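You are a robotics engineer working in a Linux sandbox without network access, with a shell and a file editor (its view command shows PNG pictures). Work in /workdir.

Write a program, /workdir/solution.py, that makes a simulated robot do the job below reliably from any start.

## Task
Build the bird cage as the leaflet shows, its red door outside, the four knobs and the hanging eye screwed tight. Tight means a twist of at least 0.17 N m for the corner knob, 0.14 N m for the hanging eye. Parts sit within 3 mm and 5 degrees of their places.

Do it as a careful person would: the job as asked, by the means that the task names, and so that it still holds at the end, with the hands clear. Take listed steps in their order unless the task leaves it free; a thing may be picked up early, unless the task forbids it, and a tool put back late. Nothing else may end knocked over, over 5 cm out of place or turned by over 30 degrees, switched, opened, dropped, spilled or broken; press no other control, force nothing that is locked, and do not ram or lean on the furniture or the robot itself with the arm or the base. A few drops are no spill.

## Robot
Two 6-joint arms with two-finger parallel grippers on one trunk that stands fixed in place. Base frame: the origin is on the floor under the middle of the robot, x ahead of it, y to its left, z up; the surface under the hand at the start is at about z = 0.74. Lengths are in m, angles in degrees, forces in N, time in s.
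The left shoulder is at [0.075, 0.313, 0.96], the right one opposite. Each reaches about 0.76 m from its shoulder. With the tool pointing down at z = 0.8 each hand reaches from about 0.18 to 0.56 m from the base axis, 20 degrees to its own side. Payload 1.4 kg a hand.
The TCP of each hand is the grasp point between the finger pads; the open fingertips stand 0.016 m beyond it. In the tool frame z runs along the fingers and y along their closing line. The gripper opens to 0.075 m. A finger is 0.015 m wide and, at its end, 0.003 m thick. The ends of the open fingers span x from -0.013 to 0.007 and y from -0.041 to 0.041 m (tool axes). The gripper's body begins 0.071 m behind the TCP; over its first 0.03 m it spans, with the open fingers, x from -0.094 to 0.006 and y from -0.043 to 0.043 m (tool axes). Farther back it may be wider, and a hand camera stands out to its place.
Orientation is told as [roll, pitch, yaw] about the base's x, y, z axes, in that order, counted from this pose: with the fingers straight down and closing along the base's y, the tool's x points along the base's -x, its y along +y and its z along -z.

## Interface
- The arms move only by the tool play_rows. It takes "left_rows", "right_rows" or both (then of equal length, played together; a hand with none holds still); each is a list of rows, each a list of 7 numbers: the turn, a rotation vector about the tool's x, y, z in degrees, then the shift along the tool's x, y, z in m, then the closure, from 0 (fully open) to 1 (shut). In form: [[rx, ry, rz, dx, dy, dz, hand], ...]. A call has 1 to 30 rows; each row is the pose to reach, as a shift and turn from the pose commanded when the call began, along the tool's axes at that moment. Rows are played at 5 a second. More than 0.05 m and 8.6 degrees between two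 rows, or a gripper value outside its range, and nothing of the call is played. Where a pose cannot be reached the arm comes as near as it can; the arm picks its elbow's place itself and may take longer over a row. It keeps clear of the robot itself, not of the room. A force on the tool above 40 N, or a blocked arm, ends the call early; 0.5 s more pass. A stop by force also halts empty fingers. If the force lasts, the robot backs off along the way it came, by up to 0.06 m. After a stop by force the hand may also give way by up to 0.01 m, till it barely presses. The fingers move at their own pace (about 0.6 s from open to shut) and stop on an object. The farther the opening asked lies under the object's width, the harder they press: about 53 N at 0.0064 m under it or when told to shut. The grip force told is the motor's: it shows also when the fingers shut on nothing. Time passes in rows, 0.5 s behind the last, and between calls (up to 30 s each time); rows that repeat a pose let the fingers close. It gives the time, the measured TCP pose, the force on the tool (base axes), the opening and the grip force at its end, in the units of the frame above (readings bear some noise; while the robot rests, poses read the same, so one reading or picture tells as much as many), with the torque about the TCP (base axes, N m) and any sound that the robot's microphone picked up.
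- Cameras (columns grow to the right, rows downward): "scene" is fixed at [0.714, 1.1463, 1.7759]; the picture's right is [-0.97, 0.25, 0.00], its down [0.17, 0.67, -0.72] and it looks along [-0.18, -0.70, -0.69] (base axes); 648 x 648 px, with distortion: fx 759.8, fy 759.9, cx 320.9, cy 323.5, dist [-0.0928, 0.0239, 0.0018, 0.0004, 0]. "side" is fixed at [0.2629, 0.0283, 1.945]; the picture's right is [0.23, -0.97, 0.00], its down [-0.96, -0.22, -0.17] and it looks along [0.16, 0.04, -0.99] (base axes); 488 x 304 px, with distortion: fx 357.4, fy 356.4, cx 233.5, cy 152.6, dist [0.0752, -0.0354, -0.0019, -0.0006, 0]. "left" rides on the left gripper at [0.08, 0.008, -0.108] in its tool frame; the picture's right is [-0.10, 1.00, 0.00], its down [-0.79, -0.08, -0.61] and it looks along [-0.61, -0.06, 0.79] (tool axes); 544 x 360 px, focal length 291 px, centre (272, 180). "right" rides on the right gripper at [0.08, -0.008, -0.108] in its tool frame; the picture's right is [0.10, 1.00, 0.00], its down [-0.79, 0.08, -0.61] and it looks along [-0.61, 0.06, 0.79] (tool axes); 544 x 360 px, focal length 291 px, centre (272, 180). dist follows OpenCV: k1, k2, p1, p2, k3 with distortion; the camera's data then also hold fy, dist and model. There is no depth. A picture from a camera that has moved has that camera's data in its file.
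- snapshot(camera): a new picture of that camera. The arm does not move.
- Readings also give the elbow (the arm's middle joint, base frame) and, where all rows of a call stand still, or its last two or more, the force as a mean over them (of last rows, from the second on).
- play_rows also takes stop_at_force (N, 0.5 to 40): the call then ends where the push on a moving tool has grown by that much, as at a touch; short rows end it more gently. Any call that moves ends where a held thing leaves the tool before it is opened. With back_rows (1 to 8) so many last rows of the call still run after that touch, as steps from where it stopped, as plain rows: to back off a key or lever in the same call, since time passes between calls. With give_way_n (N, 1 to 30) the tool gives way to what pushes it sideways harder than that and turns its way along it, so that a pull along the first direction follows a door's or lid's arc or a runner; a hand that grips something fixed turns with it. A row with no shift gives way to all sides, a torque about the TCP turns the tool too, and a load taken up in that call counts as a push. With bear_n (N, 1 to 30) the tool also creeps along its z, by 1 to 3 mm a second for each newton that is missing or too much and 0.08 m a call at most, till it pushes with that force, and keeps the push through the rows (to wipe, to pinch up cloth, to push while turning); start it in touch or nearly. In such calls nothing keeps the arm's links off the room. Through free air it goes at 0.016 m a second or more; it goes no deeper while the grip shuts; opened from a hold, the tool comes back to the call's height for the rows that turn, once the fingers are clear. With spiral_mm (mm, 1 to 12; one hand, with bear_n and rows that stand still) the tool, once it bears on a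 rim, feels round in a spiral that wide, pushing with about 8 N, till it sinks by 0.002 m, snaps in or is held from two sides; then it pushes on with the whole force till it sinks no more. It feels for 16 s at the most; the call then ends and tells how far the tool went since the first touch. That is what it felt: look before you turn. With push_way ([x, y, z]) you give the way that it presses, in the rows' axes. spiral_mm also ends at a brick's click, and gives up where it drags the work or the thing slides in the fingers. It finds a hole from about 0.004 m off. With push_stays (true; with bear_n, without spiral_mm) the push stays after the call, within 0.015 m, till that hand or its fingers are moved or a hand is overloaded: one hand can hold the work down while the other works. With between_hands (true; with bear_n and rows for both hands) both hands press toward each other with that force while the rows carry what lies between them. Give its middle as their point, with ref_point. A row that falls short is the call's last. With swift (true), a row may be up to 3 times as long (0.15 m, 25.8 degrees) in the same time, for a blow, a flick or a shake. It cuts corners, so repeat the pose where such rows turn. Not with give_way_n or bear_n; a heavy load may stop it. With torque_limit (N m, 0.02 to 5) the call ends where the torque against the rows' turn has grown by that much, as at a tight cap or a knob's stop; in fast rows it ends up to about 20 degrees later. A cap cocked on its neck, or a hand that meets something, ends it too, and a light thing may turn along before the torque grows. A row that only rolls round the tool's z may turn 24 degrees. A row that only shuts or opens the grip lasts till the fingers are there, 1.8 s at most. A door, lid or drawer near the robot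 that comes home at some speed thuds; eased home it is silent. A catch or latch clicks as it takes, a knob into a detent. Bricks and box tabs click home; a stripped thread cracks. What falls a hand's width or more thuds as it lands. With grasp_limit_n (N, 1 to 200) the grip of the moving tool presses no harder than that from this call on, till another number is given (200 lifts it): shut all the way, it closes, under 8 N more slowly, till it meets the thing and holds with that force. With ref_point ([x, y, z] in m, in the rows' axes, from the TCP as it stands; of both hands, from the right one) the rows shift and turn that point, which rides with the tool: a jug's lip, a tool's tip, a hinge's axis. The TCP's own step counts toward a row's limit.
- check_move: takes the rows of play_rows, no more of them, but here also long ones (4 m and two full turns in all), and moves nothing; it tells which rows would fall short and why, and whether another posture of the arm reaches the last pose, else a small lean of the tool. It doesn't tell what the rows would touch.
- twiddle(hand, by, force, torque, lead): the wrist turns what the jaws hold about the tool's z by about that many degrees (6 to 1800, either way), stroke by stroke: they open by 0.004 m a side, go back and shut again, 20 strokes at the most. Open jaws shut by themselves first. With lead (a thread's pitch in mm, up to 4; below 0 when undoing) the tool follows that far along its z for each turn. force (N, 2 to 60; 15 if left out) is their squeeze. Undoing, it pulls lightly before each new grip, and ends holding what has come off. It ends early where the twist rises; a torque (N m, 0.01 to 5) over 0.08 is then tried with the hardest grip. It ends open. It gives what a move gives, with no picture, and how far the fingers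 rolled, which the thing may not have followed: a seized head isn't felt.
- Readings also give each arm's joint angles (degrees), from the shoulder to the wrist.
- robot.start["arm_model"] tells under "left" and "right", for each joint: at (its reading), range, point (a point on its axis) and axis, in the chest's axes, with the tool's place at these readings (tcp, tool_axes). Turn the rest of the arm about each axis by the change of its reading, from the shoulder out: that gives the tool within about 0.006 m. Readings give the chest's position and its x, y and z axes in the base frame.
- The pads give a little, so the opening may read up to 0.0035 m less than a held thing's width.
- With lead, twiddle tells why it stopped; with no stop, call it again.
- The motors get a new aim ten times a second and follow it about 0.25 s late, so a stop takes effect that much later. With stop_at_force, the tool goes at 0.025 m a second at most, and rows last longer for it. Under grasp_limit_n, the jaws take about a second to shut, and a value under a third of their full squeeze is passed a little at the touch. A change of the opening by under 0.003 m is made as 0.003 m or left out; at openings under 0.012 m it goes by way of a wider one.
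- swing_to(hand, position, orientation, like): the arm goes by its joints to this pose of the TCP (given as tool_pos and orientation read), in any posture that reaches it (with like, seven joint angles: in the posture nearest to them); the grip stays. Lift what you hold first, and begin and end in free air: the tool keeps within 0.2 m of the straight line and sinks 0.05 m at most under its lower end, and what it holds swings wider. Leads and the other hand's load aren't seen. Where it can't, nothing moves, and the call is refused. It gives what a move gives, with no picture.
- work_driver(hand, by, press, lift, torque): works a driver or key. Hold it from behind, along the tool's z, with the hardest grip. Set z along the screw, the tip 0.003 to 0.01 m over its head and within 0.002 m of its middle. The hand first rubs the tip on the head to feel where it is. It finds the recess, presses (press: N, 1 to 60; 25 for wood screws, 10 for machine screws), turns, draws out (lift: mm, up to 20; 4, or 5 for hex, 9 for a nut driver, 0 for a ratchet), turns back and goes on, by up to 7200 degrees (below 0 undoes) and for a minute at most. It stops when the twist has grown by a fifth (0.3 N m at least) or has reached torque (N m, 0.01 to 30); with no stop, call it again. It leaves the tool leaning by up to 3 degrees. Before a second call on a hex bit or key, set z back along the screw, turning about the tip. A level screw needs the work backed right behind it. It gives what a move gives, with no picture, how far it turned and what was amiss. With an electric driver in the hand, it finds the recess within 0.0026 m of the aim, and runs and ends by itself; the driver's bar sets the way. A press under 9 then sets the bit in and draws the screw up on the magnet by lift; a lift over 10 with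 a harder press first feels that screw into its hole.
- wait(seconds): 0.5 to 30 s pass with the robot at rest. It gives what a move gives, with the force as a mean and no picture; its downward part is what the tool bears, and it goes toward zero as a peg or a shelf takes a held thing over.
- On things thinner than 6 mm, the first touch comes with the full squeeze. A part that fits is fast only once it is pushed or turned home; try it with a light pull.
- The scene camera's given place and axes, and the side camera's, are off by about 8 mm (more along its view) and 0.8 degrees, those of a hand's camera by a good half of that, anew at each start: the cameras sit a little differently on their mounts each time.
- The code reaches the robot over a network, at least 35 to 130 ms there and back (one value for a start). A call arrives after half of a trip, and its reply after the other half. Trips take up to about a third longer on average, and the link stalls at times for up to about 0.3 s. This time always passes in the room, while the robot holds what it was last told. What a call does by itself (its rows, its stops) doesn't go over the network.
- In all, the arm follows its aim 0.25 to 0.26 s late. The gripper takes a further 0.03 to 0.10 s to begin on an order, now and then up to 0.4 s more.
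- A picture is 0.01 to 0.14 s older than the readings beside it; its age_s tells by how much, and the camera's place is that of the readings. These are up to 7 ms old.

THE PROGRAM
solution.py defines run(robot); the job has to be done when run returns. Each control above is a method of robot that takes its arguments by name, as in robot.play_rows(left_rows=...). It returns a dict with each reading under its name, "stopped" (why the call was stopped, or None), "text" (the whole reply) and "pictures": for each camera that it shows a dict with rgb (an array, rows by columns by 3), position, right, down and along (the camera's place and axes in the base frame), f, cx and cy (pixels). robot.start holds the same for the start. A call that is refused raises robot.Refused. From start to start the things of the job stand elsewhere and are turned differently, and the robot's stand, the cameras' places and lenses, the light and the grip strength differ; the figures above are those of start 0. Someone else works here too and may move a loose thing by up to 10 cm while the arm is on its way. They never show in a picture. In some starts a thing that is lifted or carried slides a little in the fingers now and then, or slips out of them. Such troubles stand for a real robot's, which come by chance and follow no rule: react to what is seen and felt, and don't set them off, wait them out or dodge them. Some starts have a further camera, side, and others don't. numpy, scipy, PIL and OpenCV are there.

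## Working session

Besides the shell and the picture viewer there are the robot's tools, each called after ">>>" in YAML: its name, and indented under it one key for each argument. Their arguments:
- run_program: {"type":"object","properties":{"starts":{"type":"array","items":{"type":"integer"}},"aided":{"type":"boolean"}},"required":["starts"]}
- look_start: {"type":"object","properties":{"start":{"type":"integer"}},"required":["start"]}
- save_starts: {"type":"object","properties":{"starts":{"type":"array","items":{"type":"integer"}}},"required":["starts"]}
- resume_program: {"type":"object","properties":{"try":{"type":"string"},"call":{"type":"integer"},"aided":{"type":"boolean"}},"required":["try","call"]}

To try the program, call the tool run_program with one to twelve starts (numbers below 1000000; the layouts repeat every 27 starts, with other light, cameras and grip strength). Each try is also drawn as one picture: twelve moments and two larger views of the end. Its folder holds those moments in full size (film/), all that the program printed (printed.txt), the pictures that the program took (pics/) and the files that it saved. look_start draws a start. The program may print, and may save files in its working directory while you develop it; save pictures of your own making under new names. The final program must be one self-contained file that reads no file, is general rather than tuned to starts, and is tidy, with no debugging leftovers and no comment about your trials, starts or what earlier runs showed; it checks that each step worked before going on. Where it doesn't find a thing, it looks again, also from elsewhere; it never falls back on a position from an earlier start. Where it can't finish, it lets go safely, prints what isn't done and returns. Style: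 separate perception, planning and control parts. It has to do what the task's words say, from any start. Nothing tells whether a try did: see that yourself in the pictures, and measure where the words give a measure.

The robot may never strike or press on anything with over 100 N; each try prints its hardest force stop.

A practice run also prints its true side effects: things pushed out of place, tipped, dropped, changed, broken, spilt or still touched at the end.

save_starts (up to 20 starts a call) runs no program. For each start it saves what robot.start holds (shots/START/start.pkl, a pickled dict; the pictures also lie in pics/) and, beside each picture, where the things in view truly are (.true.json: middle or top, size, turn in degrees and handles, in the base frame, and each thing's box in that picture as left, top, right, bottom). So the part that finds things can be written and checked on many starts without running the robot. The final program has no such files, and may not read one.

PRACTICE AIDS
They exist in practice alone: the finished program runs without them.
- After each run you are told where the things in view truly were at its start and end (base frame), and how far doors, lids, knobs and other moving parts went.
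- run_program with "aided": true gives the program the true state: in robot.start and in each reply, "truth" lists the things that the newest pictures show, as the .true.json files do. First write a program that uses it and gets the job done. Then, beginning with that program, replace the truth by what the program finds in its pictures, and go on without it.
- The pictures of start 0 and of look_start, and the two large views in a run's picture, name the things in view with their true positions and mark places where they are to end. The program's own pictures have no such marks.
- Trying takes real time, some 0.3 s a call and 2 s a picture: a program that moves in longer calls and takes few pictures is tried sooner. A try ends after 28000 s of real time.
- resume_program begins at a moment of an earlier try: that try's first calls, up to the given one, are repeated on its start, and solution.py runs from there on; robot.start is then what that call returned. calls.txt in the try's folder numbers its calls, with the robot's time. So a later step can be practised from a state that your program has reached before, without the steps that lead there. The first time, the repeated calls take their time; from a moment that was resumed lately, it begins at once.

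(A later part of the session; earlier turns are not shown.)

```bash
cd /workdir/dev; cat ../src/i_ctrl.py
```

```text
# ---------------------------------------------------------------------------- control

FRICTION_LAG = np.array([0.22, 0.5, 0.4, 0.25, 0.33, 0.28]) * DEG


def eased(count):
    """Shares of a way for so many rows, starting and ending slowly."""
    share = np.arange(1, count + 1) / count
    return share * share * (3 - 2 * share)


def ramped(count):
    """Shares of a way for so many rows, even but for the first and the last."""
    steps = np.minimum(np.minimum(np.arange(count), np.arange(count)[::-1]) + 1, 2.5)
    return np.cumsum(steps) / steps.sum()


def paced(start, end, pace):
    """Poses for rows along a straight line, at about pace metres a row."""
    step = gap(end, start)
    length = max(np.linalg.norm(step[:3]), 0.3 * np.linalg.norm(step[3:]))
    return np.array([nudge(start, step * share) for share in eased(int(1.5 * length / pace) + 3)])


def strides(poses):
    """The shifts and the angles from each pose to the next."""
    steps = np.array([gap(U, T) for T, U in zip(poses, poses[1:])])
    return np.linalg.norm(steps[:, :3], axis=1), np.linalg.norm(steps[:, 3:], axis=1)


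def resampled(start, rows, times):
    """Rows at broken numbers, counted from a start."""
    return np.column_stack([np.interp(times, np.arange(len(column)), column) for column in np.vstack([start, rows]).T])


class Rig:
    """Drives the robot's arms to true joint angles, and keeps the world's tools up to date."""

    def __init__(self, robot, world):
        self.robot, self.world = robot, world
        self.nominal = {hand: Kinematics(hand) for hand in HANDS}
        self.aim, self.anchored, self.heading = {}, {}, {hand: np.zeros(6) for hand in HANDS}
        self.closure = {hand: max(1 - robot.start[f"{hand}_opening"] / FULL_OPENING, 0.0) for hand in HANDS}
        self.asked = {hand: FULL_OPENING for hand in HANDS}
        self.note(robot.start)

    def note(self, reply, ways=None):
        self.reply = {name: value for name, value in reply.items() if name != "pictures"}
        for hand, tool in self.world.tools.items():
            R = Rotation.from_euler("xyz", reply[f"{hand}_orientation"], degrees=True).as_matrix() @ TOOL_DOWN
            reading = self.nominal[hand].inverse(pose(reply[f"{hand}_tool_pos"], R))
            if np.isnan(reading).any():
                reading = np.delete(reply[f"{hand}_joint angles"], 2) * DEG
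            tool.read(reading, reply[f"{hand}_opening"], (ways or {}).get(hand, ()))

    def snapshot(self, camera):
        return self.world.take(camera, self.robot.snapshot(camera=camera)["pictures"][camera])

    def rest(self):
        self.note(self.robot.wait(seconds=0.5))

    def anchor(self, hand):
        """Makes the pose that is commanded a known one: that at which the hand stands."""
        self.aim[hand], self.anchored[hand] = self.world.tools[hand].reading, True
        T = self.nominal[hand].forward(self.aim[hand])
        angles = Rotation.from_matrix(T[:3, :3] @ TOOL_DOWN).as_euler("xyz", degrees=True)
        try:
            self.note(self.robot.swing_to(hand=hand, position=T[:3, 3].tolist(), orientation=angles.tolist()))
        except self.robot.Refused:
            pass

    def send(self, aims, ways=None, **options):
        """Plays one call of rows through joint readings, given by hand; tells why it was stopped, if it was."""
        for hand, q in aims.items():
            steps = inv(self.nominal[hand].forward(self.aim[hand])) @ self.nominal[hand].forward(np.array(q))
            options[f"{hand}_rows"] = [[*(rotvec(step[:3, :3]) / DEG).tolist(), *step[:3, 3].tolist(), float(self.closure[hand])]
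                                       for step in steps]
        try:
            reply = self.robot.play_rows(**options)
        except self.robot.Refused as refusal:
            self.anchored |= {hand: False for hand in aims}
            return str(refusal)
        self.note(reply, ways)
        stopped = reply["stopped"]
        for hand, q in aims.items():
            reading = self.world.tools[hand].reading
            self.aim[hand] = reading if reply["stopped"] else q[-1]
            if any(name.startswith(f"{hand} hand out of reach") for name in reply):
                self.anchored[hand] = False
                if travel(reading, self.aim[hand]) > 0.02:
                    self.anchor(hand)
                    stopped = "it would meet the robot"
        return stopped

    def lead(self, hand, q, trim):
        """For rows of true joint angles, what the joints are to read and the aims that lead them there against their friction."""
        tool = self.world.tools[hand]
        headings, lashes = [self.heading[hand]], [tool.lash]
        for step in np.diff(np.vstack([tool.joints(), q]), axis=0):
            headings.append(np.clip(headings[-1] + step / (0.2 * DEG), -1, 1))
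            lashes.append(np.clip(lashes[-1] + step / (0.3 * DEG), -1, 1))
        readings, self.heading[hand] = tool.readings_at(q, np.array(lashes[1:])), headings[-1]
        return readings, np.clip(readings + FRICTION_LAG * headings[1:] + trim, LIMITS[:, 0] + 0.2 * DEG, LIMITS[:, 1] - 0.2 * DEG)

    def cuts(self, hand, aims):
        """Into how many rows each step from one aim to the next has to be cut."""
        shifts, angles = strides(self.nominal[hand].forward(np.vstack([self.aim[hand], aims])))
        return np.ceil(np.maximum(shifts / 0.046, angles / (8.2 * DEG)) + 1e-6)

    def follow(self, rows, trim=0.0, pause=0, **options):
        """Goes through rows of true joint angles, given by hand, after some rows of pause; tells why it was stopped, if it was."""
        if np.isnan(list(rows.values())).any():
            raise Trouble(f"the {' or '.join(rows)} arm cannot reach")
        led = {hand: self.lead(hand, q, trim) for hand, q in rows.items()}
        cuts = np.max([self.cuts(hand, aims) for hand, (_, aims) in led.items()], 0)
        times = np.concatenate([np.zeros(pause)] + [k + np.arange(1, count + 1) / count for k, count in enumerate(cuts)])
        led = {hand: (resampled(self.world.tools[hand].reading, ways, times), resampled(self.aim[hand], aims, times))
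               for hand, (ways, aims) in led.items()}
        for first in range(0, len(times), 30):
            ways, aims = ({hand: pair[k][first:first + 30] for hand, pair in led.items()} for k in (0, 1))
            stopped = self.send(aims, ways, **options)
            if stopped:
                self.heading |= {hand: np.zeros(6) for hand in rows}
                return stopped
        return None

    def rows(self, hand, corners, pace):
        """Joint angles for rows along straight legs in joint space, at about pace metres a row."""
        arm, rows = self.world.tools[hand].arm, []
        for a, b in zip(corners, corners[1:]):
            shifts, angles = strides(arm.forward(np.linspace(a, b, 9)))
            length = max(8 * shifts.max(), 0.3 * 8 * angles.max(), 0.35 * np.abs(b - a).max())
            rows.append(a + (b - a) * eased(int(1.5 * length / pace) + 3)[:, None])
        return np.vstack(rows + [corners[-1:]])

    def line(self, hand, start, end, pace):
        """Joint angles for rows along a straight line of the tool."""
        return self.world.tools[hand].arm.inverse(paced(start, end, pace))

    def bear(self, holds, start, end, pace):
        """Moves a thing that both hands hold from one pose to another."""
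        way = paced(start, end, pace)
        stopped = self.follow({hand: self.world.tools[hand].arm.inverse(way @ grasp.tool) for hand, grasp in holds})
        if stopped:
            raise Trouble(f"the arms were stopped: {stopped}")

    def move(self, hand, q, trim=0.0):
        stopped = self.follow({hand: q}, trim)
        if stopped:
            raise Trouble(f"the {hand} arm was stopped: {stopped}")

    def travel(self, hand, corners):
        """Goes along a path through free air."""
        tool = self.world.tools[hand]
        if not self.anchored[hand] or np.abs(self.aim[hand] - tool.reading).max() > 2 * DEG and not self.world.held(hand):
            log("ANCHOR", hand, (self.aim[hand] - tool.reading) / DEG)
            self.anchor(hand)
        self.move(hand, self.rows(hand, corners, 0.036))

    def glide(self, hand, end, pace=0.012, trim=0.0):
        """Moves the tool straight to a pose."""
        self.move(hand, self.line(hand, self.world.tools[hand].pose(), end, pace), trim)

    def swoop(self, hand, top, hover, end, trim):
        """Comes straight from one pose through a second to a third, each joint moving, so that its lag repeats."""
        arm = self.world.tools[hand].arm
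        q, stroke = self.line(hand, top, end, 0.006), arm.inverse(hover) - arm.inverse(top)
        way = np.where(stroke > -0.3 * DEG, 1, -1)
        share = np.linalg.norm(arm.forward(q)[:, :3, 3] - top[:3, 3], axis=1) / np.linalg.norm(gap(hover, top)[:3])
        q -= np.outer(np.maximum(1 - share / 0.8, 0), way * np.maximum(2.2 * FRICTION_LAG + 0.2 * DEG - way * stroke, 0))
        back = self.line(hand, self.world.tools[hand].pose(), arm.forward(q[0]), 0.014)
        self.move(hand, np.vstack([back, q[:1], q]), trim)

    def miss(self, hand, T, most=0.01):
        """By how much the joints fall short of those for the pose T, as far as that amounts to a given distance."""
        tool = self.world.tools[hand]
        return (tool.arm.inverse(T) - tool.joints()) * most / max(most, np.linalg.norm(gap(T, tool.pose())[:3]))

    def sag(self, hand):
        """By how much more than their friction accounts for the joints trail their aims."""
        return self.aim[hand] - self.world.tools[hand].reading - FRICTION_LAG * self.heading[hand]

    def stroke(self, hand, opening, force, poses, trim, **options):
        """Opens or shuts the fingers and then takes the tool through poses; tells why it was stopped, if it was."""
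        self.closure[hand] = max(1 - opening / FULL_OPENING, 0.0)
        return self.follow({hand: self.world.tools[hand].arm.inverse(np.array(poses))}, trim, 2, grasp_limit_n=force, **options)

    def open(self, hand, opening):
        self.closure[hand], self.asked[hand] = float(np.clip(1 - opening / FULL_OPENING, 0, 1)), opening
        if abs(self.world.tools[hand].opening - opening) > 0.001:
            self.send({hand: [self.aim[hand]] * 2}, grasp_limit_n=200)

    def shut(self, hand, force):
        """Shuts the fingers, and gives the opening at which they stop."""
        self.closure[hand] = 1.0
        self.send({hand: [self.aim[hand]] * 3}, grasp_limit_n=200 if force > 50 else force)
        return self.world.tools[hand].opening
```

```bash
cd /workdir/dev; cat L S; grep -n -i "force\|stop" ../runs/042_start108/calls.txt | head -10; ./L 041_start105 230 | sed -n '/\[598\]/,$p' | head -90
```

```text
#!/bin/bash
# log of a run without the see lines
d=$(ls -d /workdir/runs/${1}* | tail -1); grep -v '^    see' $d/log.txt | cut -c1-${2:-200}
#!/bin/bash
# short summary of runs
for d in /workdir/runs/${1}*; do echo "== $(basename $d)"; grep -E 'CHECKPOINT [^o]|TROUBLE|STOPPED|REFUSED|NOTE|DONE|Error|^cage\.|found' $d/log.txt | sed -E 's/CHECKPOINT //; s/TROUBLE/!!/' | sed -E "s/ [0-9]+s [0-9]+r( [0-9]+c [0-9]+M [0-9]+m)?//; s/the //g" | cut -c1-${2:-90} | tr '\n' ';' | cut -c1-${3:-3000}; echo; done
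[598]   judge [array([0.59, 0.3 ])]
[598]   left [0.1 0.4 -0.1 | 0.0 -0.1 0.0] ERR [0.9 1.2 0.6] tilt e0.1 t0 yaw e0.0 t0 true [ -0.9 -74.9  98. ]
[598] CHECKPOINT doorway 1333s 1034r 165c 380M 263m
[598] route door inf NONE
[598] TROUBLE there is no way to bring the door to its place
[602] route door 18 NONE
[602] route door inf NONE
[602] route door inf NONE
[602] TROUBLE there is no way to set the door aside
[603] shove 1200 3.9 l[0,-10,33]p51>table [-35.02 -47.89   0.  ] [0.4 8.5 0.0 | 0.0 -0.0 58.5]
[609] TROUBLE the left hand does not get to the door
[612] route door inf NONE
[612] TROUBLE there is no way to bring the door to its place
[613] route door 18 NONE
[613] route door inf NONE
[613] route door inf NONE
[613] TROUBLE there is no way to set the door aside
[614] shove 1154 3.2 l[0,-10,33]p48>table [-16.22 -54.57   0.  ] [13.4 3.7 0.0 | 0.0 -0.0 53.5]
[620] MOVED door [755. 372. 745.] -127.0 69 from estimate 19
[623]    retry 1 door 0.03 0.17
[623]    score door 5.4 [754. 377. 744.] 69
[623]    retry 1 door 0.17 0.47
[623] raked [13.4 3.7 0.0 | 0.0 -0.0 53.5] [29.7 4.1 -0.4 | 0.3 -1.0 33.3]
[623] CHECKPOINT door 1404s 1082r 182c 380M 264m
[623] route door inf NONE
[623] TROUBLE there is no way to bring the door to its place
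[625] route door 18 NONE
[625] route door inf NONE
[625] route door inf NONE
[625] TROUBLE there is no way to set the door aside
[626] shove 937 2.5 l[0,-10,33]p48>table [-18.2  -24.91   0.  ] [-0.4 9.4 0.0 | -0.0 0.0 29.2]
[632] TROUBLE the left hand does not get to the door
[635] route door inf NONE
[635] TROUBLE there is no way to bring the door to its place
[636] route door 18 NONE
[636] route door inf NONE
[636] route door inf NONE
[636] TROUBLE there is no way to set the door aside
[637] shove 904 3.3 l[0,-10,33]p48>table [-25.31 -45.45   0.  ] [-6.1 14.8 0.0 | -0.0 0.0 50.2]
[646]    retry 1 door 0.03 0.34
[646] raked [-6.1 14.8 0.0 | -0.0 0.0 50.2] [-7.6 -9.6 1.3 | 3.8 -2.9 15.6]
[646] CHECKPOINT door 1466s 1124r 199c 380M 264m
[646] route door inf NONE
[646] TROUBLE there is no way to bring the door to its place
[648] route door 18 NONE
[648] route door 8.7 l[0,3,53]p51>table
[651]    retry 1 door 0.19 0.17
[651]    score door 4.1 [762. 377. 744.] 69
[651]    retry 1 door 0.19 0.54
[651] TROUBLE the door is not as it was thought to be
[653] route door inf NONE
[653] TROUBLE there is no way to bring the door to its place
[654] route door 18 NONE
[654] route door inf NONE
[654] route door inf NONE
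[654] TROUBLE there is no way to set the door aside
[655] shove 817 2.0 l[0,-10,33]p48>table [ -7.6  -55.09   0.  ] [1.5 11.0 0.0 | 0.0 0.0 56.0]
[662] TROUBLE the left hand does not get to the door
[666] route door inf NONE
[666] TROUBLE there is no way to bring the door to its place
[667] route door 18 NONE
[667] route door inf NONE
[667] route door inf NONE
[667] TROUBLE there is no way to set the door aside
[668] shove 887 0.3 l[0,-10,33]p57>table [-55.68  33.9    0.  ] [-49.5 24.9 0.0 | -0.0 0.0 -29.9]
[674] TROUBLE the left hand does not get to the door
[675] MOVED door [746. 365. 754.] -113.0 90 from estimate 19
[678] route door 20.6 l[18,0,58]p93>air r[0,0,5]p95>air l[0,0,56]p66>air r[0,-14,59]p15>seat
[682]    retry 1 door 0.02 0.02
[682]    retry 1 door 0.02 0
[682] TROUBLE the door is not where it was
[694]    score door 4.7 [746. 366. 752.] 90
[694] found door [745.95 366.33 752.05] [755.61 377.61 743.75] 90
[694] route door inf NONE
[694] TROUBLE there is no way to bring the door to its place
[695] route door 18 NONE
[695] route door inf NONE
[695] route door inf NONE
[695] TROUBLE there is no way to set the door aside
[696] shove 1095 0.2 l[0,-10,33]p50>table [-47.    13.33   0.  ] [-42.8 13.0 0.0 | -0.0 -0.0 0.9]
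[699]    retry 1 door 0.26 0.21
[699]    score door 2.5 [755. 373. 752.] 90
[699]    retry 1 door 0.26 0.24
[699] TROUBLE the door is not as it was thought to be
[701] route door inf NONE
[701] TROUBLE there is no way to bring the door to its place
[702] END
```

```bash
cd /workdir/dev; ./L 041_start96 200 | sed -n '/\[724\]/,$p' | grep -v "route door inf\|TROUBLE there is no way" | head -70
```

```text
[724]   judge [array([0.61, 0.34])]
[724]   left [0.0 0.1 0.0 | -0.0 -0.2 -0.4] ERR [-1.   1.2  0.7] tilt e0.2 t0 yaw e-0.4 t0 true [  0.8 -75.3  98. ]
[724] CHECKPOINT doorway 1683s 1441r 330c 415M 266m
[728] route door 18 NONE
[729] shove 991 0.3 l[0,-10,33]p39>table [-42.51  38.31   0.  ] [-44.4 27.8 0.0 | 0.0 -0.0 -47.4]
[735] TROUBLE the left hand does not get to the door
[739] route door 18 NONE
[740] shove 1066 0.2 l[0,-10,33]p33>table [-39.12  49.94   0.  ] [-42.3 37.2 0.0 | -0.0 -0.0 -54.2]
[749]    retry 1 door 0.01 0.01
[749]    score door 6.6 [731. 461. 744.] 69
[749]    retry 1 door 0.01 0.49
[749] raked [-42.3 37.2 0.0 | -0.0 -0.0 -54.2] [-2.2 5.1 0.7 | -0.5 0.2 -6.1]
[749] CHECKPOINT door 1749s 1482r 346c 415M 266m
[751] route door 18 NONE
[752] shove 1003 0.2 l[0,-10,33]p47>table [-36.75  13.26   0.  ] [-34.5 7.8 0.0 | -0.0 0.0 -25.1]
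[762]    retry 1 door 0.04 0.34
[762] raked [-34.5 7.8 0.0 | -0.0 0.0 -25.1] [-14.1 -6.9 0.1 | 1.1 1.1 0.3]
[762] CHECKPOINT door 1781s 1501r 353c 415M 266m
[764] route door 18 NONE
[765] shove 1200 0.0 l[0,-10,33]p65>table [-20.02  40.62   0.  ] [-7.1 15.4 0.0 | -0.0 0.0 22.6]
[769]    retry 1 door 0.3 0.33
[769]    retry 1 door 0.3 0
[771]    retry 1 door 0.26 0.27
[771]    retry 1 door 0.26 0
[773] MOVED door [710. 482. 745.] 163.0 69 from estimate 30
[776] raked [-7.1 15.4 0.0 | -0.0 0.0 22.6] [-8.3 18.6 -0.0 | 0.3 -0.6 21.1]
[776] CHECKPOINT door 1816s 1523r 361c 415M 266m
[779] route door 18 NONE
[780] shove 1200 0.0 l[0,-10,33]p68>table [ -3.61 -58.62   0.  ] [5.7 -48.3 0.0 | -0.0 0.0 8.1]
[788] MOVED door [701. 451. 745.] 164.0 69 from estimate 29
[791]    retry 1 door 0.21 0.46
[791] raked [5.7 -48.3 0.0 | -0.0 0.0 8.1] [-3.4 -29.1 0.2 | -0.3 -1.1 -1.7]
[791] CHECKPOINT door 1855s 1545r 369c 415M 266m
[794] route door 18 NONE
[795] shove 1200 0.3 l[0,-10,33]p50>table [-35.08 -18.52   0.  ] [9.8 -8.2 0.0 | 0.0 0.0 38.0]
[802] MOVED door [689. 436. 745.] 177.0 69 from estimate 15
[805]    retry 1 door 0.12 0.5
[805] raked [9.8 -8.2 0.0 | 0.0 0.0 38.0] [-1.2 -16.7 -1.2 | -0.4 -0.5 16.3]
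[805] CHECKPOINT door 1890s 1568r 377c 415M 266m
[807] route door 18 NONE
[808] shove 1200 0.3 l[0,-10,33]p46>table [ -9.11 -28.02   0.  ] [16.4 -6.9 0.0 | 0.0 0.0 25.8]
[815] MOVED door [700. 428. 745.] -161.0 69 from estimate 17
[818]    retry 1 door 0.26 0.48
[818] raked [16.4 -6.9 0.0 | 0.0 0.0 25.8] [24.4 -5.7 -0.3 | -0.2 -0.4 19.9]
[818] CHECKPOINT door 1924s 1589r 387c 415M 266m
[820] route door 18 NONE
[821] shove 1193 0.5 l[0,-10,33]p44>table [-11.35  25.67   0.  ] [1.6 14.5 0.0 | 0.0 0.0 21.4]
[832]    retry 1 door 0.08 0.61
[832] raked [1.6 14.5 0.0 | 0.0 0.0 21.4] [-8.3 12.0 0.9 | 0.1 0.5 0.1]
[832] CHECKPOINT door 1961s 1613r 397c 415M 266m
[835] route door 18 NONE
[836] shove 1200 0.2 l[0,-10,33]p44>table [ -1.32 -26.28   0.  ] [-9.1 -20.1 0.0 | -0.0 -0.0 -7.0]
[844] MOVED door [695. 424. 745.] -166.0 69 from estimate 16
[847] raked [-9.1 -20.1 0.0 | -0.0 -0.0 -7.0] [-2.9 -14.8 0.1 | -0.1 0.0 -6.6]
[847] CHECKPOINT door 1999s 1635r 406c 415M 266m
[850] END
```

```bash
cd /workdir/dev; ls ../runs/041_start105 ../runs/041_start105/pics | head -20; ls ../runs/041_start105/pics | tail -45 | tr '\n' ' '; cat ov.py | head -40; cat harness.py | head -150
```

```text
../runs/041_start105:
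calls.txt
ck
film
film.png
log.txt
ov
pics
printed.txt
solution.py
trace.txt

../runs/041_start105/pics:
000_left.json
000_left.png
000_right.json
000_right.png
000_scene.json
000_scene.png
000_side.json
705_left.png 707_scene.json 707_scene.png 708_scene.json 708_scene.png 709_scene.json 709_scene.png 713_left.json 713_left.png 715_left.json 715_left.png 720_scene.json 720_scene.png 721_scene.json 721_scene.png 722_scene.json 722_scene.png 725_left.json 725_left.png 727_left.json 727_left.png 732_scene.json 732_scene.png 736_left.json 736_left.png 739_scene.json 739_scene.png 742_left.json 742_left.png 744_left.json 744_left.png 747_scene.json 747_scene.png 748_side.json 748_side.png 749_scene.json 749_scene.png 750_scene.json 750_scene.png 753_left.json 753_left.png 755_scene.json 755_scene.png 756_scene.json 756_scene.png import sys,glob,cv2,numpy as np
# usage: ov.py run n1 n2 ... [cCOLS] [sSCALE]
run=glob.glob(f'/workdir/runs/{sys.argv[1]}*')[0]; cols=2; sc=1; ims=[]
for a in sys.argv[2:]:
    if a[0]=='c': cols=int(a[1:]); continue
    if a[0]=='s': sc=float(a[1:]); continue
    crop=None
    if ':' in a: a,c=a.split(':'); crop=[int(v) for v in c.split(',')]
    raw=a[0]=='r'; a=a.lstrip('r')
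    for f in sorted(glob.glob(f'{run}/ov/{int(a):04d}_*'+('.png' if raw else '.jpg'))):
        im=cv2.imread(f)
        if raw: im=(255*(im/255.)**.6).astype("uint8")
        if crop: im=im[crop[1]:crop[3],crop[0]:crop[2]]
        elif im.shape[0]==360: im=im[:290]
        im=cv2.resize(im,None,fx=sc,fy=sc,interpolation=cv2.INTER_CUBIC); cv2.putText(im,f.split('/')[-1][:-4],(3,12),0,.45,(0,0,255),1); ims.append(im)
h=max(i.shape[0] for i in ims); w=max(i.shape[1] for i in ims); cols=min(cols,len(ims)); rows=-(-len(ims)//cols)
o=np.zeros((rows*h,cols*w,3),'uint8')
for k,i in enumerate(ims): o[k//cols*h:k//cols*h+i.shape[0],k%cols*w:k%cols*w+i.shape[1]]=i
cv2.imwrite('/workdir/tmp/a.png',o)
"""dev harness: logs calls and pictures, checkpoints the worker's state"""
import resource,inspect,pickle,time,os,io,cv2,numpy as np,traceback
import cage
from cage import *
np.set_printoptions(precision=2,suppress=True,linewidth=220)
class Pk(pickle.Pickler):
    def persistent_id(s,o):
        if isinstance(o,Kind): return [k for k,v in KINDS.items() if v is o][0]
        if isinstance(o,Bot): return 'robot'
class Un(pickle.Unpickler):
    def persistent_load(s,k): return s.robot if k=='robot' else KINDS[k]
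def dump(o,f):
    with open(f,'wb') as h: Pk(h).dump(o)
def undump(f,robot=None):
    u=Un(open(f,'rb')); u.robot=robot; return u.load()
def overlay(w,pic,k=1,only=None,cam=None):
    th=w.known(); im=(255*(pic.rgb/255.)**.8).astype('uint8'); im[pic.sight<50]=im[pic.sight<50]*(.85,.85,1)
    im=cv2.resize(im,None,fx=k,fy=k,interpolation=cv2.INTER_CUBIC)
    idx=[i for i,t in enumerate(th) if only is None or t.name in only]
    if idx:
      M=Marks(pic,[(t.kind.shape,inv(pic.place)@w.apparent(pic,t).pose()) for t in th],idx)
      if len(M.pixel):
        M.search(3,2); ok=(M.fits/(1+M.offsets**2)**2).max(1)
        for p,n,o in zip(M.pixel,M.normal,ok):
          q=(p+.5)*k-.5; t=n[::-1]*(1,-1)*k*.6
          cv2.line(im,tuple(((q-t)*16).astype(int)),tuple(((q+t)*16).astype(int)),(0,255,255) if o>.2 else (255,0,255),1,cv2.LINE_AA,4)
    return im
class Bot:
    def __init__(s,robot,n=0): s.r=robot; s.start=robot.start; s.Refused=robot.Refused; s.n=n; s.f=open('trace.txt','w'); s.clock=0; s.t0=time.time(); s.truth=robot.start.get('truth')
    def __getattr__(s,name):
        def call(**k):
            s.n+=1
            try: r=getattr(s.r,name)(**k)
            except s.Refused as e: log('REFUSED',name,str(e)[:300]); raise
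            s.last=r; s.clock=r.get('clock',s.clock); s.truth=r.get('truth') or s.truth
            moved(s,r)
            if r.get('stopped'): log('STOPPED',r['stopped'][:200])
            for key in r:
                if 'reach' in key or 'sound' in key or 'heard' in key: log('NOTE',key,str(r[key])[:200])
            s.f.write(f"#{s.n} {name} { {a:(len(b) if 'rows' in a else b) for a,b in k.items()} }\n{r.get('text','') if name!='snapshot' else ''}\n"); s.f.flush()
            return r
        return call
RAW=False; BOT=None; LOG=None
def log(*a):
    print(f'[{BOT.n}]',*a,file=LOG,flush=True)
def mm(g): return '['+' '.join(f'{v:.1f}' for v in g[:3]*1e3)+' | '+' '.join(f'{v:.1f}' for v in g[3:]/DEG)+']'
def begin(robot,n=0,states=False):
    global BOT,LOG
    BOT=Bot(robot,n); LOG=open('log.txt','w'); os.makedirs('ov',exist_ok=True); os.makedirs('ck',exist_ok=True); cage.log=log; cage.mm=mm; cage.checkpoint=checkpoint; cage.lag=lag; cage.show=show; cage.tru=tru
    old=World.observe
    def observe(self,picture,only=None):
        if states:
            dump((self,dict(rgb=picture.rgb,f=picture.f,centre=picture.centre,name=picture.name,sight=picture.sight.astype('f2')),only),f'ov/{BOT.n:04d}.pkl')
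        r=old(self,picture,only)
        cv2.imwrite(f'ov/{BOT.n:04d}_{picture.name}.jpg',overlay(self,picture)[...,::-1],[1,92])
        if RAW: cv2.imwrite(f'ov/{BOT.n:04d}_{picture.name}.png',picture.rgb[...,::-1])
        print(f'    see {BOT.n} {picture.name}',' '.join(f"{t.name.replace(' ','')}:{v:.2f}" for t,v in r.items()),file=LOG,flush=True)
        return r
    World.observe=observe
    def init(self,*a):
        Exception.__init__(self,*a); import inspect
        w=next((f.frame.f_locals['self'] for f in inspect.stack(0) if isinstance(f.frame.f_locals.get('self'),Worker)),None)
        if w: dump(w,f'ck/T{BOT.n}.pkl')
    Trouble.__init__=init
    return BOT
def checkpoint(w,tag=''):
def restore(robot,run,n,**k):
    b=begin(robot,n,**k); return upgrade(undump(f'/workdir/runs/{run}/ck/{n}.pkl',b))
def upgrade(w):
    if not hasattr(w.world,'guises'): w.world.guises={h:Frame(w.world.belief,w.world.room,np.eye(4),ON_TABLE) for h in HANDS}
    for t in w.things.values(): [vars(t).setdefault(*a) for a in (('misses',0),('stands',False),('source',t.pose()))]
    vars(w).setdefault('done',[]); vars(w).setdefault('engaged',{h for h in HANDS if w.world.held(h)})
    vars(w.planner).setdefault('tried',collections.defaultdict(list))
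    if not hasattr(w.planner,'reserved'): w.planner.reserved=[]
    if not hasattr(w.rig,'anchored'): w.rig.anchored={h:False for h in HANDS}
    return w
def show(legs):
    if not legs: return 'NONE'
    o=[]
    for h,s in legs:
        T=s.pose@h.grasp.tool; o.append(f"{h.hand[0]}{(h.grasp.centre*1e3).round().astype(int).tolist()}p{math.degrees(math.acos(-T[2,2])):.0f}>{s.kind}".replace(' ',''))
    return ' '.join(o)

def lag(hand,aims,reading,headings,tool,held):
    with open('lag.pkl','ab') as f: pickle.dump(dict(n=BOT.n,hand=hand,aims=aims,reading=reading,heading=headings[-1],weight=tool.arm.weight(tool.joints()),held=held and held.name,com=held and apply(held.local,held.kind.middle),q=tool.joints()),f)
NAMES={'cage base':'base','cage floor insert':'tray','short cage panel':'short','long cage panel':'long','doorway cage panel':'doorway','corner post':'post','perch':'perch','seed cup':'cup','cage roof':'roof','cage door':'door'}
TRUE={}
def tru(w,thing):
    """estimate and truth of a thing's middle in the base's frame (mm), with tilt and yaw"""
    t=BOT.truth
    if not t: return ''
    t=t['things'] if isinstance(t,dict) else t
    for o in t:
        if NAMES.get(o['name'])=='base': TRUE['base']=o
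    b=TRUE.get('base'); kind=thing.name.split()[0]
    c=[o for o in t if NAMES.get(o['name'])==kind]
    if not b or not c: return 'TRUTH?'
    o=min(c,key=lambda o:np.linalg.norm(o['centre']-thing.middle()))
    B=w.things['base'].pose(); yb=b['yaw']*DEG; yb+=round(wrap(yaw_of(B)-yb)/math.pi)*math.pi
    rel=rot_z(-yb)@(np.array(o['centre'])-b['centre'])+(0,0,.098)
    L=inv(B)@thing.pose(); est=apply(L,thing.kind.middle)
    per=2*math.pi/len(thing.kind.twins)
    return f"ERR {np.round((est-rel)*1e3,1)} tilt e{tilt_of(L)/DEG:.1f} t{o['tilt']} yaw e{wrap(yaw_of(L),math.pi/2)/DEG:.1f} t{wrap(o['yaw']*DEG-yb,math.pi/2)/DEG:.0f} true {np.round(rel*1e3,1)}"

SEEN={}
def moved(b,r):
    """logs things that the truth shows at a new place"""
    t=r.get('truth')
    if not t: return
    t=t['things'] if isinstance(t,dict) else t
    w=next((f.frame.f_locals['self'] for f in inspect.stack(0) if isinstance(f.frame.f_locals.get('self'),Worker)),None)
    held=[x.name.split()[0] for x in w.world.known() if isinstance(x.parent,Tool)] if w else []
    if any(f.function=='place_base' for f in inspect.stack(0)): return
    for o in t:
        k=NAMES.get(o['name']); c=np.array(o['centre'])
        if not k or k in held: continue
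        old=SEEN.setdefault(k,[]); d=min((np.linalg.norm(c-p) for p in old),default=0)
        if d>.0025 and w and w.planner.surveyed:
            e=min((np.linalg.norm(c-x.middle()) for x in w.world.all(k) if x.known),default=9)
            if e>.012 or k=='base': log('MOVED',k,c*1000,o['yaw'],o['tilt'],'from estimate',round(e*1000))
        if d>.0025 or not old: old.append(c)
```

```bash
cd /workdir/dev; ls ../runs/041_start105/ov | sed -n '/^060/,/^064/p' | tr '\n' ' '; python ov.py 041_start105 c3 s0.8 600 603 606 608 617 619 621 623 631; sed -n '/^#604 /,/^#610 /p' ../runs/041_start105/trace.txt | grep -E "^#|left_tool_pos|left_contact|left_joint|stopped" | cut -c1-140
```

```text
0602_scene.jpg 0603_scene.jpg 0606_left.jpg 0608_left.jpg 0612_scene.jpg 0613_scene.jpg 0614_scene.jpg 0616_left.jpg 0618_left.jpg 0623_left.jpg 0625_scene.jpg 0626_scene.jpg 0629_left.jpg 0631_left.jpg 0635_scene.jpg 0636_scene.jpg 0637_scene.jpg 0639_left.jpg 0641_left.jpg #604 play_rows {'grasp_limit_n': 200, 'left_rows': 2}
left_tool_pos: [0.2978, 0.3824, 1.1073]
left_contact_force: [0.6, -0.1, 0.5]
left_joint angles: [-34.0, -20.2, 0.0, 97.1, 72.3, 57.5, -41.5]
#605 play_rows {'left_rows': 28}
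left_tool_pos: [0.7105, 0.4395, 0.7849]
left_contact_force: [-5.3, -1.1, 1.1]
left_joint angles: [-11.8, 66.3, 0.0, 63.4, 2.7, 76.7, -80.9]
#606 snapshot {'camera': 'left'}
#607 play_rows {'left_rows': 6}
left_tool_pos: [0.7331, 0.4388, 0.7685]
left_contact_force: [-10.3, -2.1, 3.1]
left_joint angles: [-11.3, 74.6, 0.0, 50.3, 7.3, 76.9, -80.9]
#608 snapshot {'camera': 'left'}
#609 play_rows {'left_rows': 6}
left_tool_pos: [0.754, 0.434, 0.7581]
left_contact_force: [-8.5, -1.7, 3.5]
left_joint angles: [-10.6, 84.6, 0.0, 32.4, 14.9, 76.6, -80.8]
#610 play_rows {'left_rows': 9}
```

View /workdir/tmp/a.png

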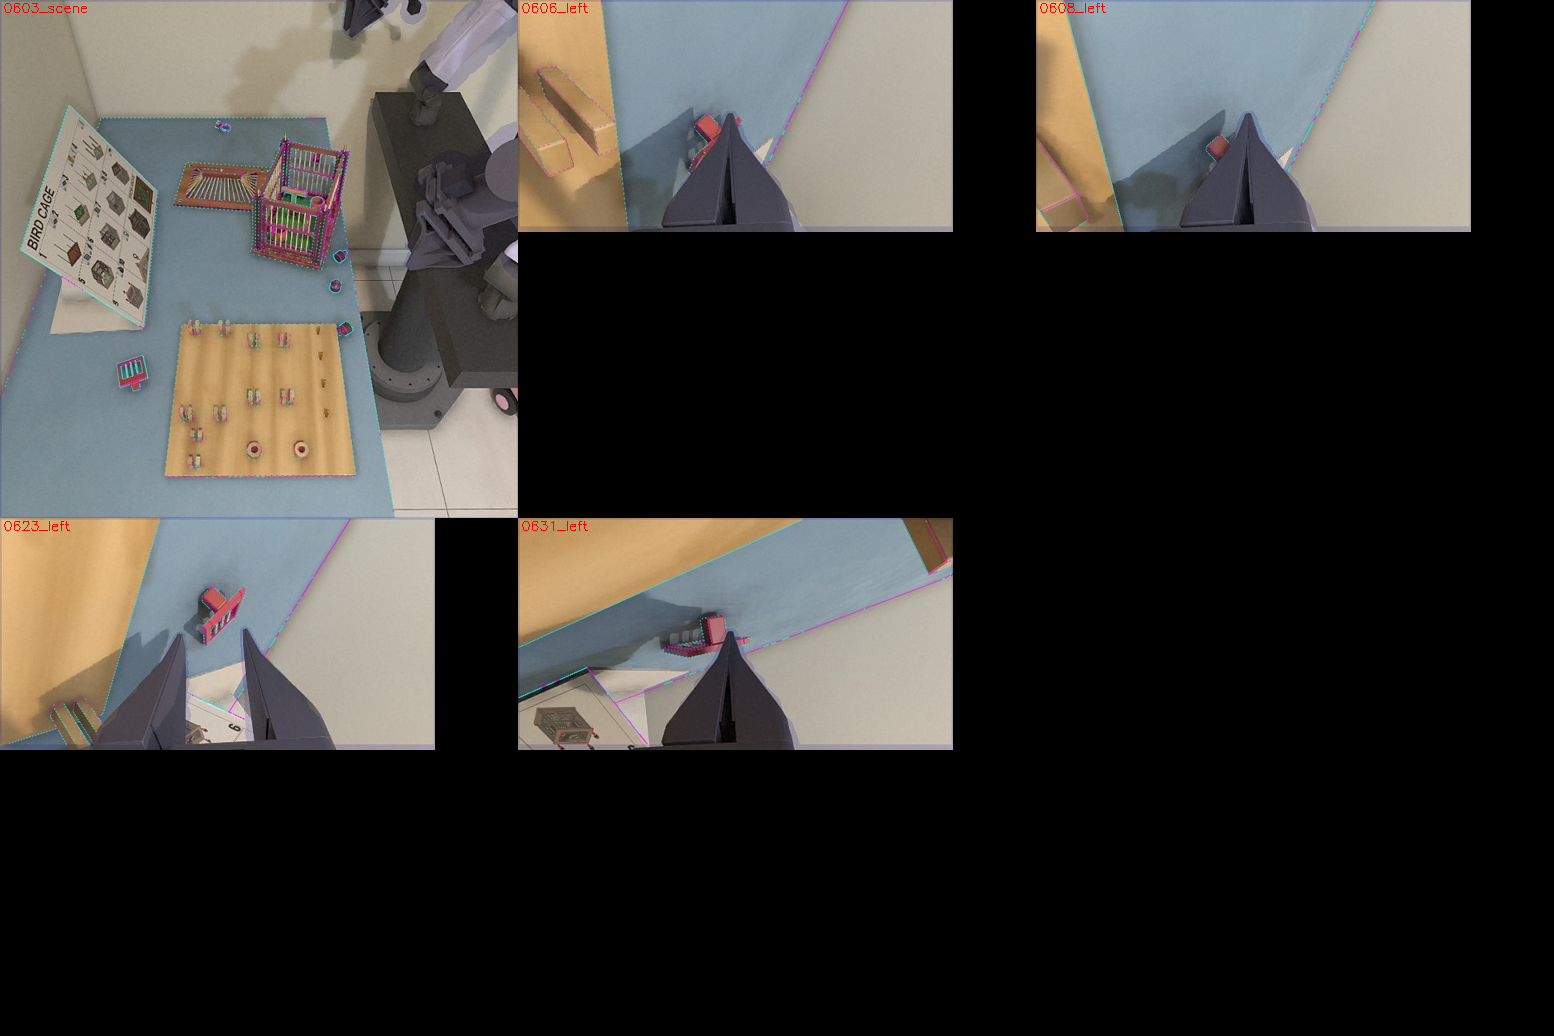

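```bash
cd /workdir/runs; for d in 0[2-4]*; do [ -f $d/log.txt ] || continue; n=$(grep -c "CHECKPOINT [^o]" $d/log.txt); s=$(grep -E "slipped out|thud|left the tool" $d/log.txt | grep -v "eye" | sed -E 's/; commanded.*//; s/STOPPED stopped in //; s/TROUBLE the //; s/NOTE //' | cut -c1-60 | tr '\n' ';' | cut -c1-250); big=$(grep -E "^\[[0-9]+\] hold" $d/log.txt | python3 -c "
import sys,re
o=[]
for l in sys.stdin:
    v=[float(x) for x in re.findall(r'-?\d+\.\d',l)]
    if max(map(abs,v[:3]))>6 : o.append(l.split(']')[0][1:])
print(len(o))"); [ $n -gt 8 ] && echo "$d ck=$n big=$big $s"; done
```

```text
036_start27 ck=22 big=0 
036_start28 ck=20 big=0 [499] row 6 (left hand): the held thing left the tool; the c;[499] left arm was stopped: stopped in row 6 (left hand): th;
036_start29 ck=26 big=0 [1530] row 3 (right hand): the held thing left the tool; the;[1568] row 3 (right hand): the held thing left the tool; the;[1600] row 3 (right hand): the held thing left the tool; the;[1628] row 3 (right hand): the held thing left the tool; the;[1661]
036_start30 ck=22 big=0 
038_start45 ck=23 big=2 
038_start46 ck=24 big=0 
038_start47 ck=26 big=0 
038_start48 ck=27 big=0 [1227] row 17 (right hand): the held thing left the tool; th;[1236] row 17 (right hand): the held thing left the tool; th;
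040_start54 ck=19 big=0 [575] row 13 (right hand): the held thing left the tool; the;[575] right arm was stopped: stopped in row 13 (right hand):;[581] heard thud;[583] heard thud;
040_start56 ck=27 big=0 
040_start65 ck=30 big=0 [1065] row 4 (left hand): the held thing left the tool; the ;[1065] left arm was stopped: stopped in row 4 (left hand): t;
040_start68 ck=20 big=0 
040_start69 ck=24 big=1 
040_start71 ck=26 big=0 
040_start74 ck=31 big=1 [1315] row 14 (right hand): the held thing left the tool; th;[1325] row 23 (right hand): the held thing left the tool; th;
040_start78 ck=19 big=0 
040_start79 ck=28 big=2 
040_start80 ck=27 big=0 [1266] row 18 (right hand): the held thing left the tool; th;[1283] row 16 (right hand): the held thing left the tool; th;[1292] row 18 (right hand): the held thing left the tool; th;
040_start85 ck=10 big=0 [145] row 7 (left hand): the held thing left the tool; the c;[145] left arm was stopped: stopped in row 7 (left hand): th;[176] row 14 (left hand): the held thing left the tool; the ;[176] left arm was stopped: stopped in row 14 (left hand): t;[223] 
040_start88 ck=28 big=1 
041_start105 ck=21 big=0 
041_start106 ck=29 big=1 
041_start107 ck=28 big=0 [1490] row 17 (right hand): the held thing left the tool; th;[1499] row 24 (right hand): the held thing left the tool; th;
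041_start54 ck=29 big=0 [1732] row 16 (left hand): the held thing left the tool; the;[1742] row 3 (left hand): the held thing left the tool; the ;[1753] row 2 (left hand): the held thing left the tool; the ;
041_start85 ck=12 big=0 [377] post 1 slipped out;[378] heard thud;
041_start92 ck=28 big=0 [1449] row 14 (right hand): the held thing left the tool; th;[1458] row 10 (right hand): the held thing left the tool; th;
041_start95 ck=28 big=1 [662] row 1 (left hand): the held thing left the tool; the c;
041_start96 ck=28 big=0 
```

```bash
cd /workdir/dev; ./L 036_start28 170 | sed -n '/^\[48[0-9]\]/,/^\[52[0-9]\]/p' | head -24; echo ======; ./L 040_start54 170 | sed -n '/^\[56[0-9]\]/,/^\[59[0-9]\]/p' | head -20; echo =====;  ./L 040_start65 170 | sed -n '/^\[105[0-9]\]/,/^\[108[0-9]\]/p' | head; echo ====; ./L 040_start85 150 | grep -E "left the tool; |thud|route|hold" | grep -B2 -A1 "STOPPED" | head -40; echo ===; ./L 041_start85 150 | sed -n '/^\[365\]/,/^\[401\]/p'
```

```text
[480]     right 0.55 ERR [0.2 0.4 0.1] tilt e0.6 t1 yaw e0.1 t0 true [ -1.1  68.7 258. ]
[481]     left 0.64 ERR [0.2 0.3 0.2] tilt e0.6 t1 yaw e0.1 t0 true [ -1.1  68.7 258. ]
[481]   doubt 0.51
[481]   seen [-1.7 -1.4 159.5 | -0.3 0.6 0.1]
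[482] down [0.1 -0.6 146.3 | 0.1 -0.1 -0.0]
[483]     right 0.55 ERR [-0.7  0.2  0. ] tilt e0.0 t0 yaw e-0.1 t0 true [  0.8  69.3 245. ]
[484]     left 0.63 ERR [-0.3  0.   0.3] tilt e0.1 t0 yaw e-0.1 t0 true [  0.8  69.3 245. ]
[484]   seen [0.5 -0.6 146.6 | 0.0 -0.1 -0.1]
[485] MOVED long [466. -19. 839.] -107.0 0 from estimate 146
[485] bottom [0.7 0.2 0.6 | 0.5 -0.4 0.2] [0.4, -0.9, 1.9]
[486]     right 0.56 ERR [0.1 0.7 0.4] tilt e0.5 t0 yaw e-0.2 t0 true [-0.2 69.  99. ]
[487]     left 0.5 ERR [0.4 0.6 0.3] tilt e0.5 t0 yaw e-0.1 t0 true [-0.2 69.  99. ]
[487]   seen [0.7 0.1 0.6 | 0.4 -0.4 -0.1]
[491]   left [-0.2 0.3 0.0 | 0.1 -0.0 -0.1] ERR [-0.   1.1  0.7] tilt e0.1 t0 yaw e-0.1 t0 true [-0.2 69.  98. ]
[491] CHECKPOINT long 1030s 751r
[491] route doorway 6.9 l[0,0,104]p90>air r[0,0,144]p45>seat
[494]    retry 1 doorway 0.28 0.3
[494]    retry 1 doorway 0.28 0
[496]    retry 1 doorway 0.32 0.31
[496]    retry 1 doorway 0.32 0
[498] at [-1.2 0.1 0.0 | 0.2 -0.1 -0.1] -1.1
[499] STOPPED stopped in row 6 (left hand): the held thing left the tool; the commanded pose is now the measured one
[499] TROUBLE the left arm was stopped: stopped in row 6 (left hand): the held thing left the tool; the commanded pose is now the measured one
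[499] ANCHOR left [0. 0. 0. 0. 0. 0.]
======
[560]    poor True 17 0.29
[560]    retry 17 leaflet 5.0 5.64
[560]    retry 1 doorway 0.11 0.51
[560]     left 0.51 ERR [ 1.2  2.2 -0. ] tilt e4.6 t5 yaw e0.3 t0 true [  1.1 -76.8 264. ]
[561]     right 0.44 ERR [0.1 1.5 0.4] tilt e4.5 t5 yaw e0.3 t0 true [  2.  -76.5 264. ]
[561]   doubt 0.54
[561]   seen [7.9 0.3 166.0 | 0.9 -4.4 0.4]
[562] down [-14.9 4.1 159.3 | 0.7 2.7 0.3]
[563]    retry 1 doorway 0.16 0.49
[563]     left 0.49 ERR [ 0.8  1.1 -0.3] tilt e7.7 t7 yaw e0.0 t0 true [  0.1 -74.  259. ]
[564]    align [1.5 -0.2 1.8 | -0.1 0.3 0.0] 1.23
[564]     right 0.41 ERR [0.8 0.7 0.5] tilt e7.5 t7 yaw e0.2 t0 true [  0.1 -74.  259. ]
[564]   seen [10.6 1.7 161.5 | 0.7 -7.5 0.2]
[565] hover [7.5 4.7 146.9 | -0.1 -1.6 -0.7]
[566]     left 0.27 ERR [-1.3  0.1 -0. ] tilt e1.8 t3 yaw e-0.9 t-1 true [  7.6 -68.2 246. ]
[566]   seen [8.7 6.2 147.3 | 0.1 -1.8 -0.9]
[567] down [-12.6 0.6 159.4 | 0.6 2.5 0.4]
[568]    retry 1 doorway 0.25 0.52
[568]     left 0.52 ERR [ 0.4  1.8 -0.4] tilt e7.4 t7 yaw e-0.0 t0 true [  2.  -76.5 260. ]
[569]     right 0.57 ERR [ 0.4  1.9 -0.9] tilt e7.5 t7 yaw e-0.1 t0 true [  2.  -76.5 260. ]
=====
[1055]    retry 1 knob 1 0.01 0.01
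[1055]    score knob 1 5.4 [703.  41. 755.] 0
[1055]    retry 1 knob 1 0.01 0.67
[1055] raked [-42.43  42.43  -0.  ] [-9.3 22.4 -13.4 | 87.4 21.0 -0.2]
[1055] CHECKPOINT knob 1 2810s 2659r 372c 493M 245m
[1055] route knob 1 inf NONE
[1055] TROUBLE there is no way to bring the knob 1 to its place
[1056] route knob 1 18 NONE
[1056] route knob 1 8.3 l[3,3,21]p54>table
[1063] at [-1.5 -1.1 -0.5 | -0.2 -0.3 0.3] -1.5
====
[134] route tray 1.3 l[28,22,19]p45>seat
[144] hold [-0.4 -0.1 -0.5 | 0.6 -0.0 0.0]
[145] STOPPED stopped in row 7 (left hand): the held thing left the tool; the commanded pose is now the measured one
[145] TROUBLE the left arm was stopped: stopped in row 7 (left hand): the held thing left the tool; the commanded pose is now the measured one
--
[172] hold [1.0 0.2 -1.1 | 1.4 -0.6 0.3]
[175] hold [-0.3 -0.3 0.1 | -1.0 0.4 -0.4]
[176] STOPPED stopped in row 14 (left hand): the held thing left the tool; the commanded pose is now the measured one
[176] TROUBLE the left arm was stopped: stopped in row 14 (left hand): the held thing left the tool; the commanded pose is now the measured one
[215] route tray 0.8 l[28,22,19]p45>seat
[223] STOPPED stopped in row 16 (left hand): the held thing left the tool; the commanded pose is now the measured one
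[223] TROUBLE the left arm was stopped: stopped in row 16 (left hand): the held thing left the tool; the commanded pose is now the measured one
===
[365]   judge [array([1.09, 0.64])]
[365]   left [-0.3 -0.3 -0.1 | -0.1 -0.3 0.0] ERR [ 0.1 -0.3  0.4] tilt e0.3 t0 yaw e0.0 t0 true [-28.6 -21.9  58. ]
[365] CHECKPOINT perch 2 857s 712r 128c 349M 232m
[365] route post 1 1.1 r[0,0,125]p60>seat
[374] at [-1.4 -0.0 0.1 | -0.1 -0.2 0.1] -1.3
[376]    retry 1 post 1 0.23 0.24
[376]    retry 1 post 1 0.23 0.23
[376]     right 0.23 ERR [ 0.4 -0.1 25.7] tilt e1.5 t0 yaw e20.2 t25 true [-212.4 -145.8  114. ]
[376] hold [0.5 0.1 -0.9 | -2.3 0.5 -1.3]
[377] TROUBLE the post 1 slipped out
[378] MOVED post [391. -64. 795.] -70.0 90 from estimate 372
[378] NOTE heard thud
[379] MOVED post [399. -70. 783.] -70.0 90 from estimate 380
[400]    score post 1 16.3 [392. -76. 773.] 90
[400] found post 1 [391.57 -76.19 773.4 ] [ 435.19 -123.62 1043.07] 90
[400] route post 1 inf NONE
[400] TROUBLE there is no way to bring the post 1 to its place
[401] route post 1 inf NONE
```

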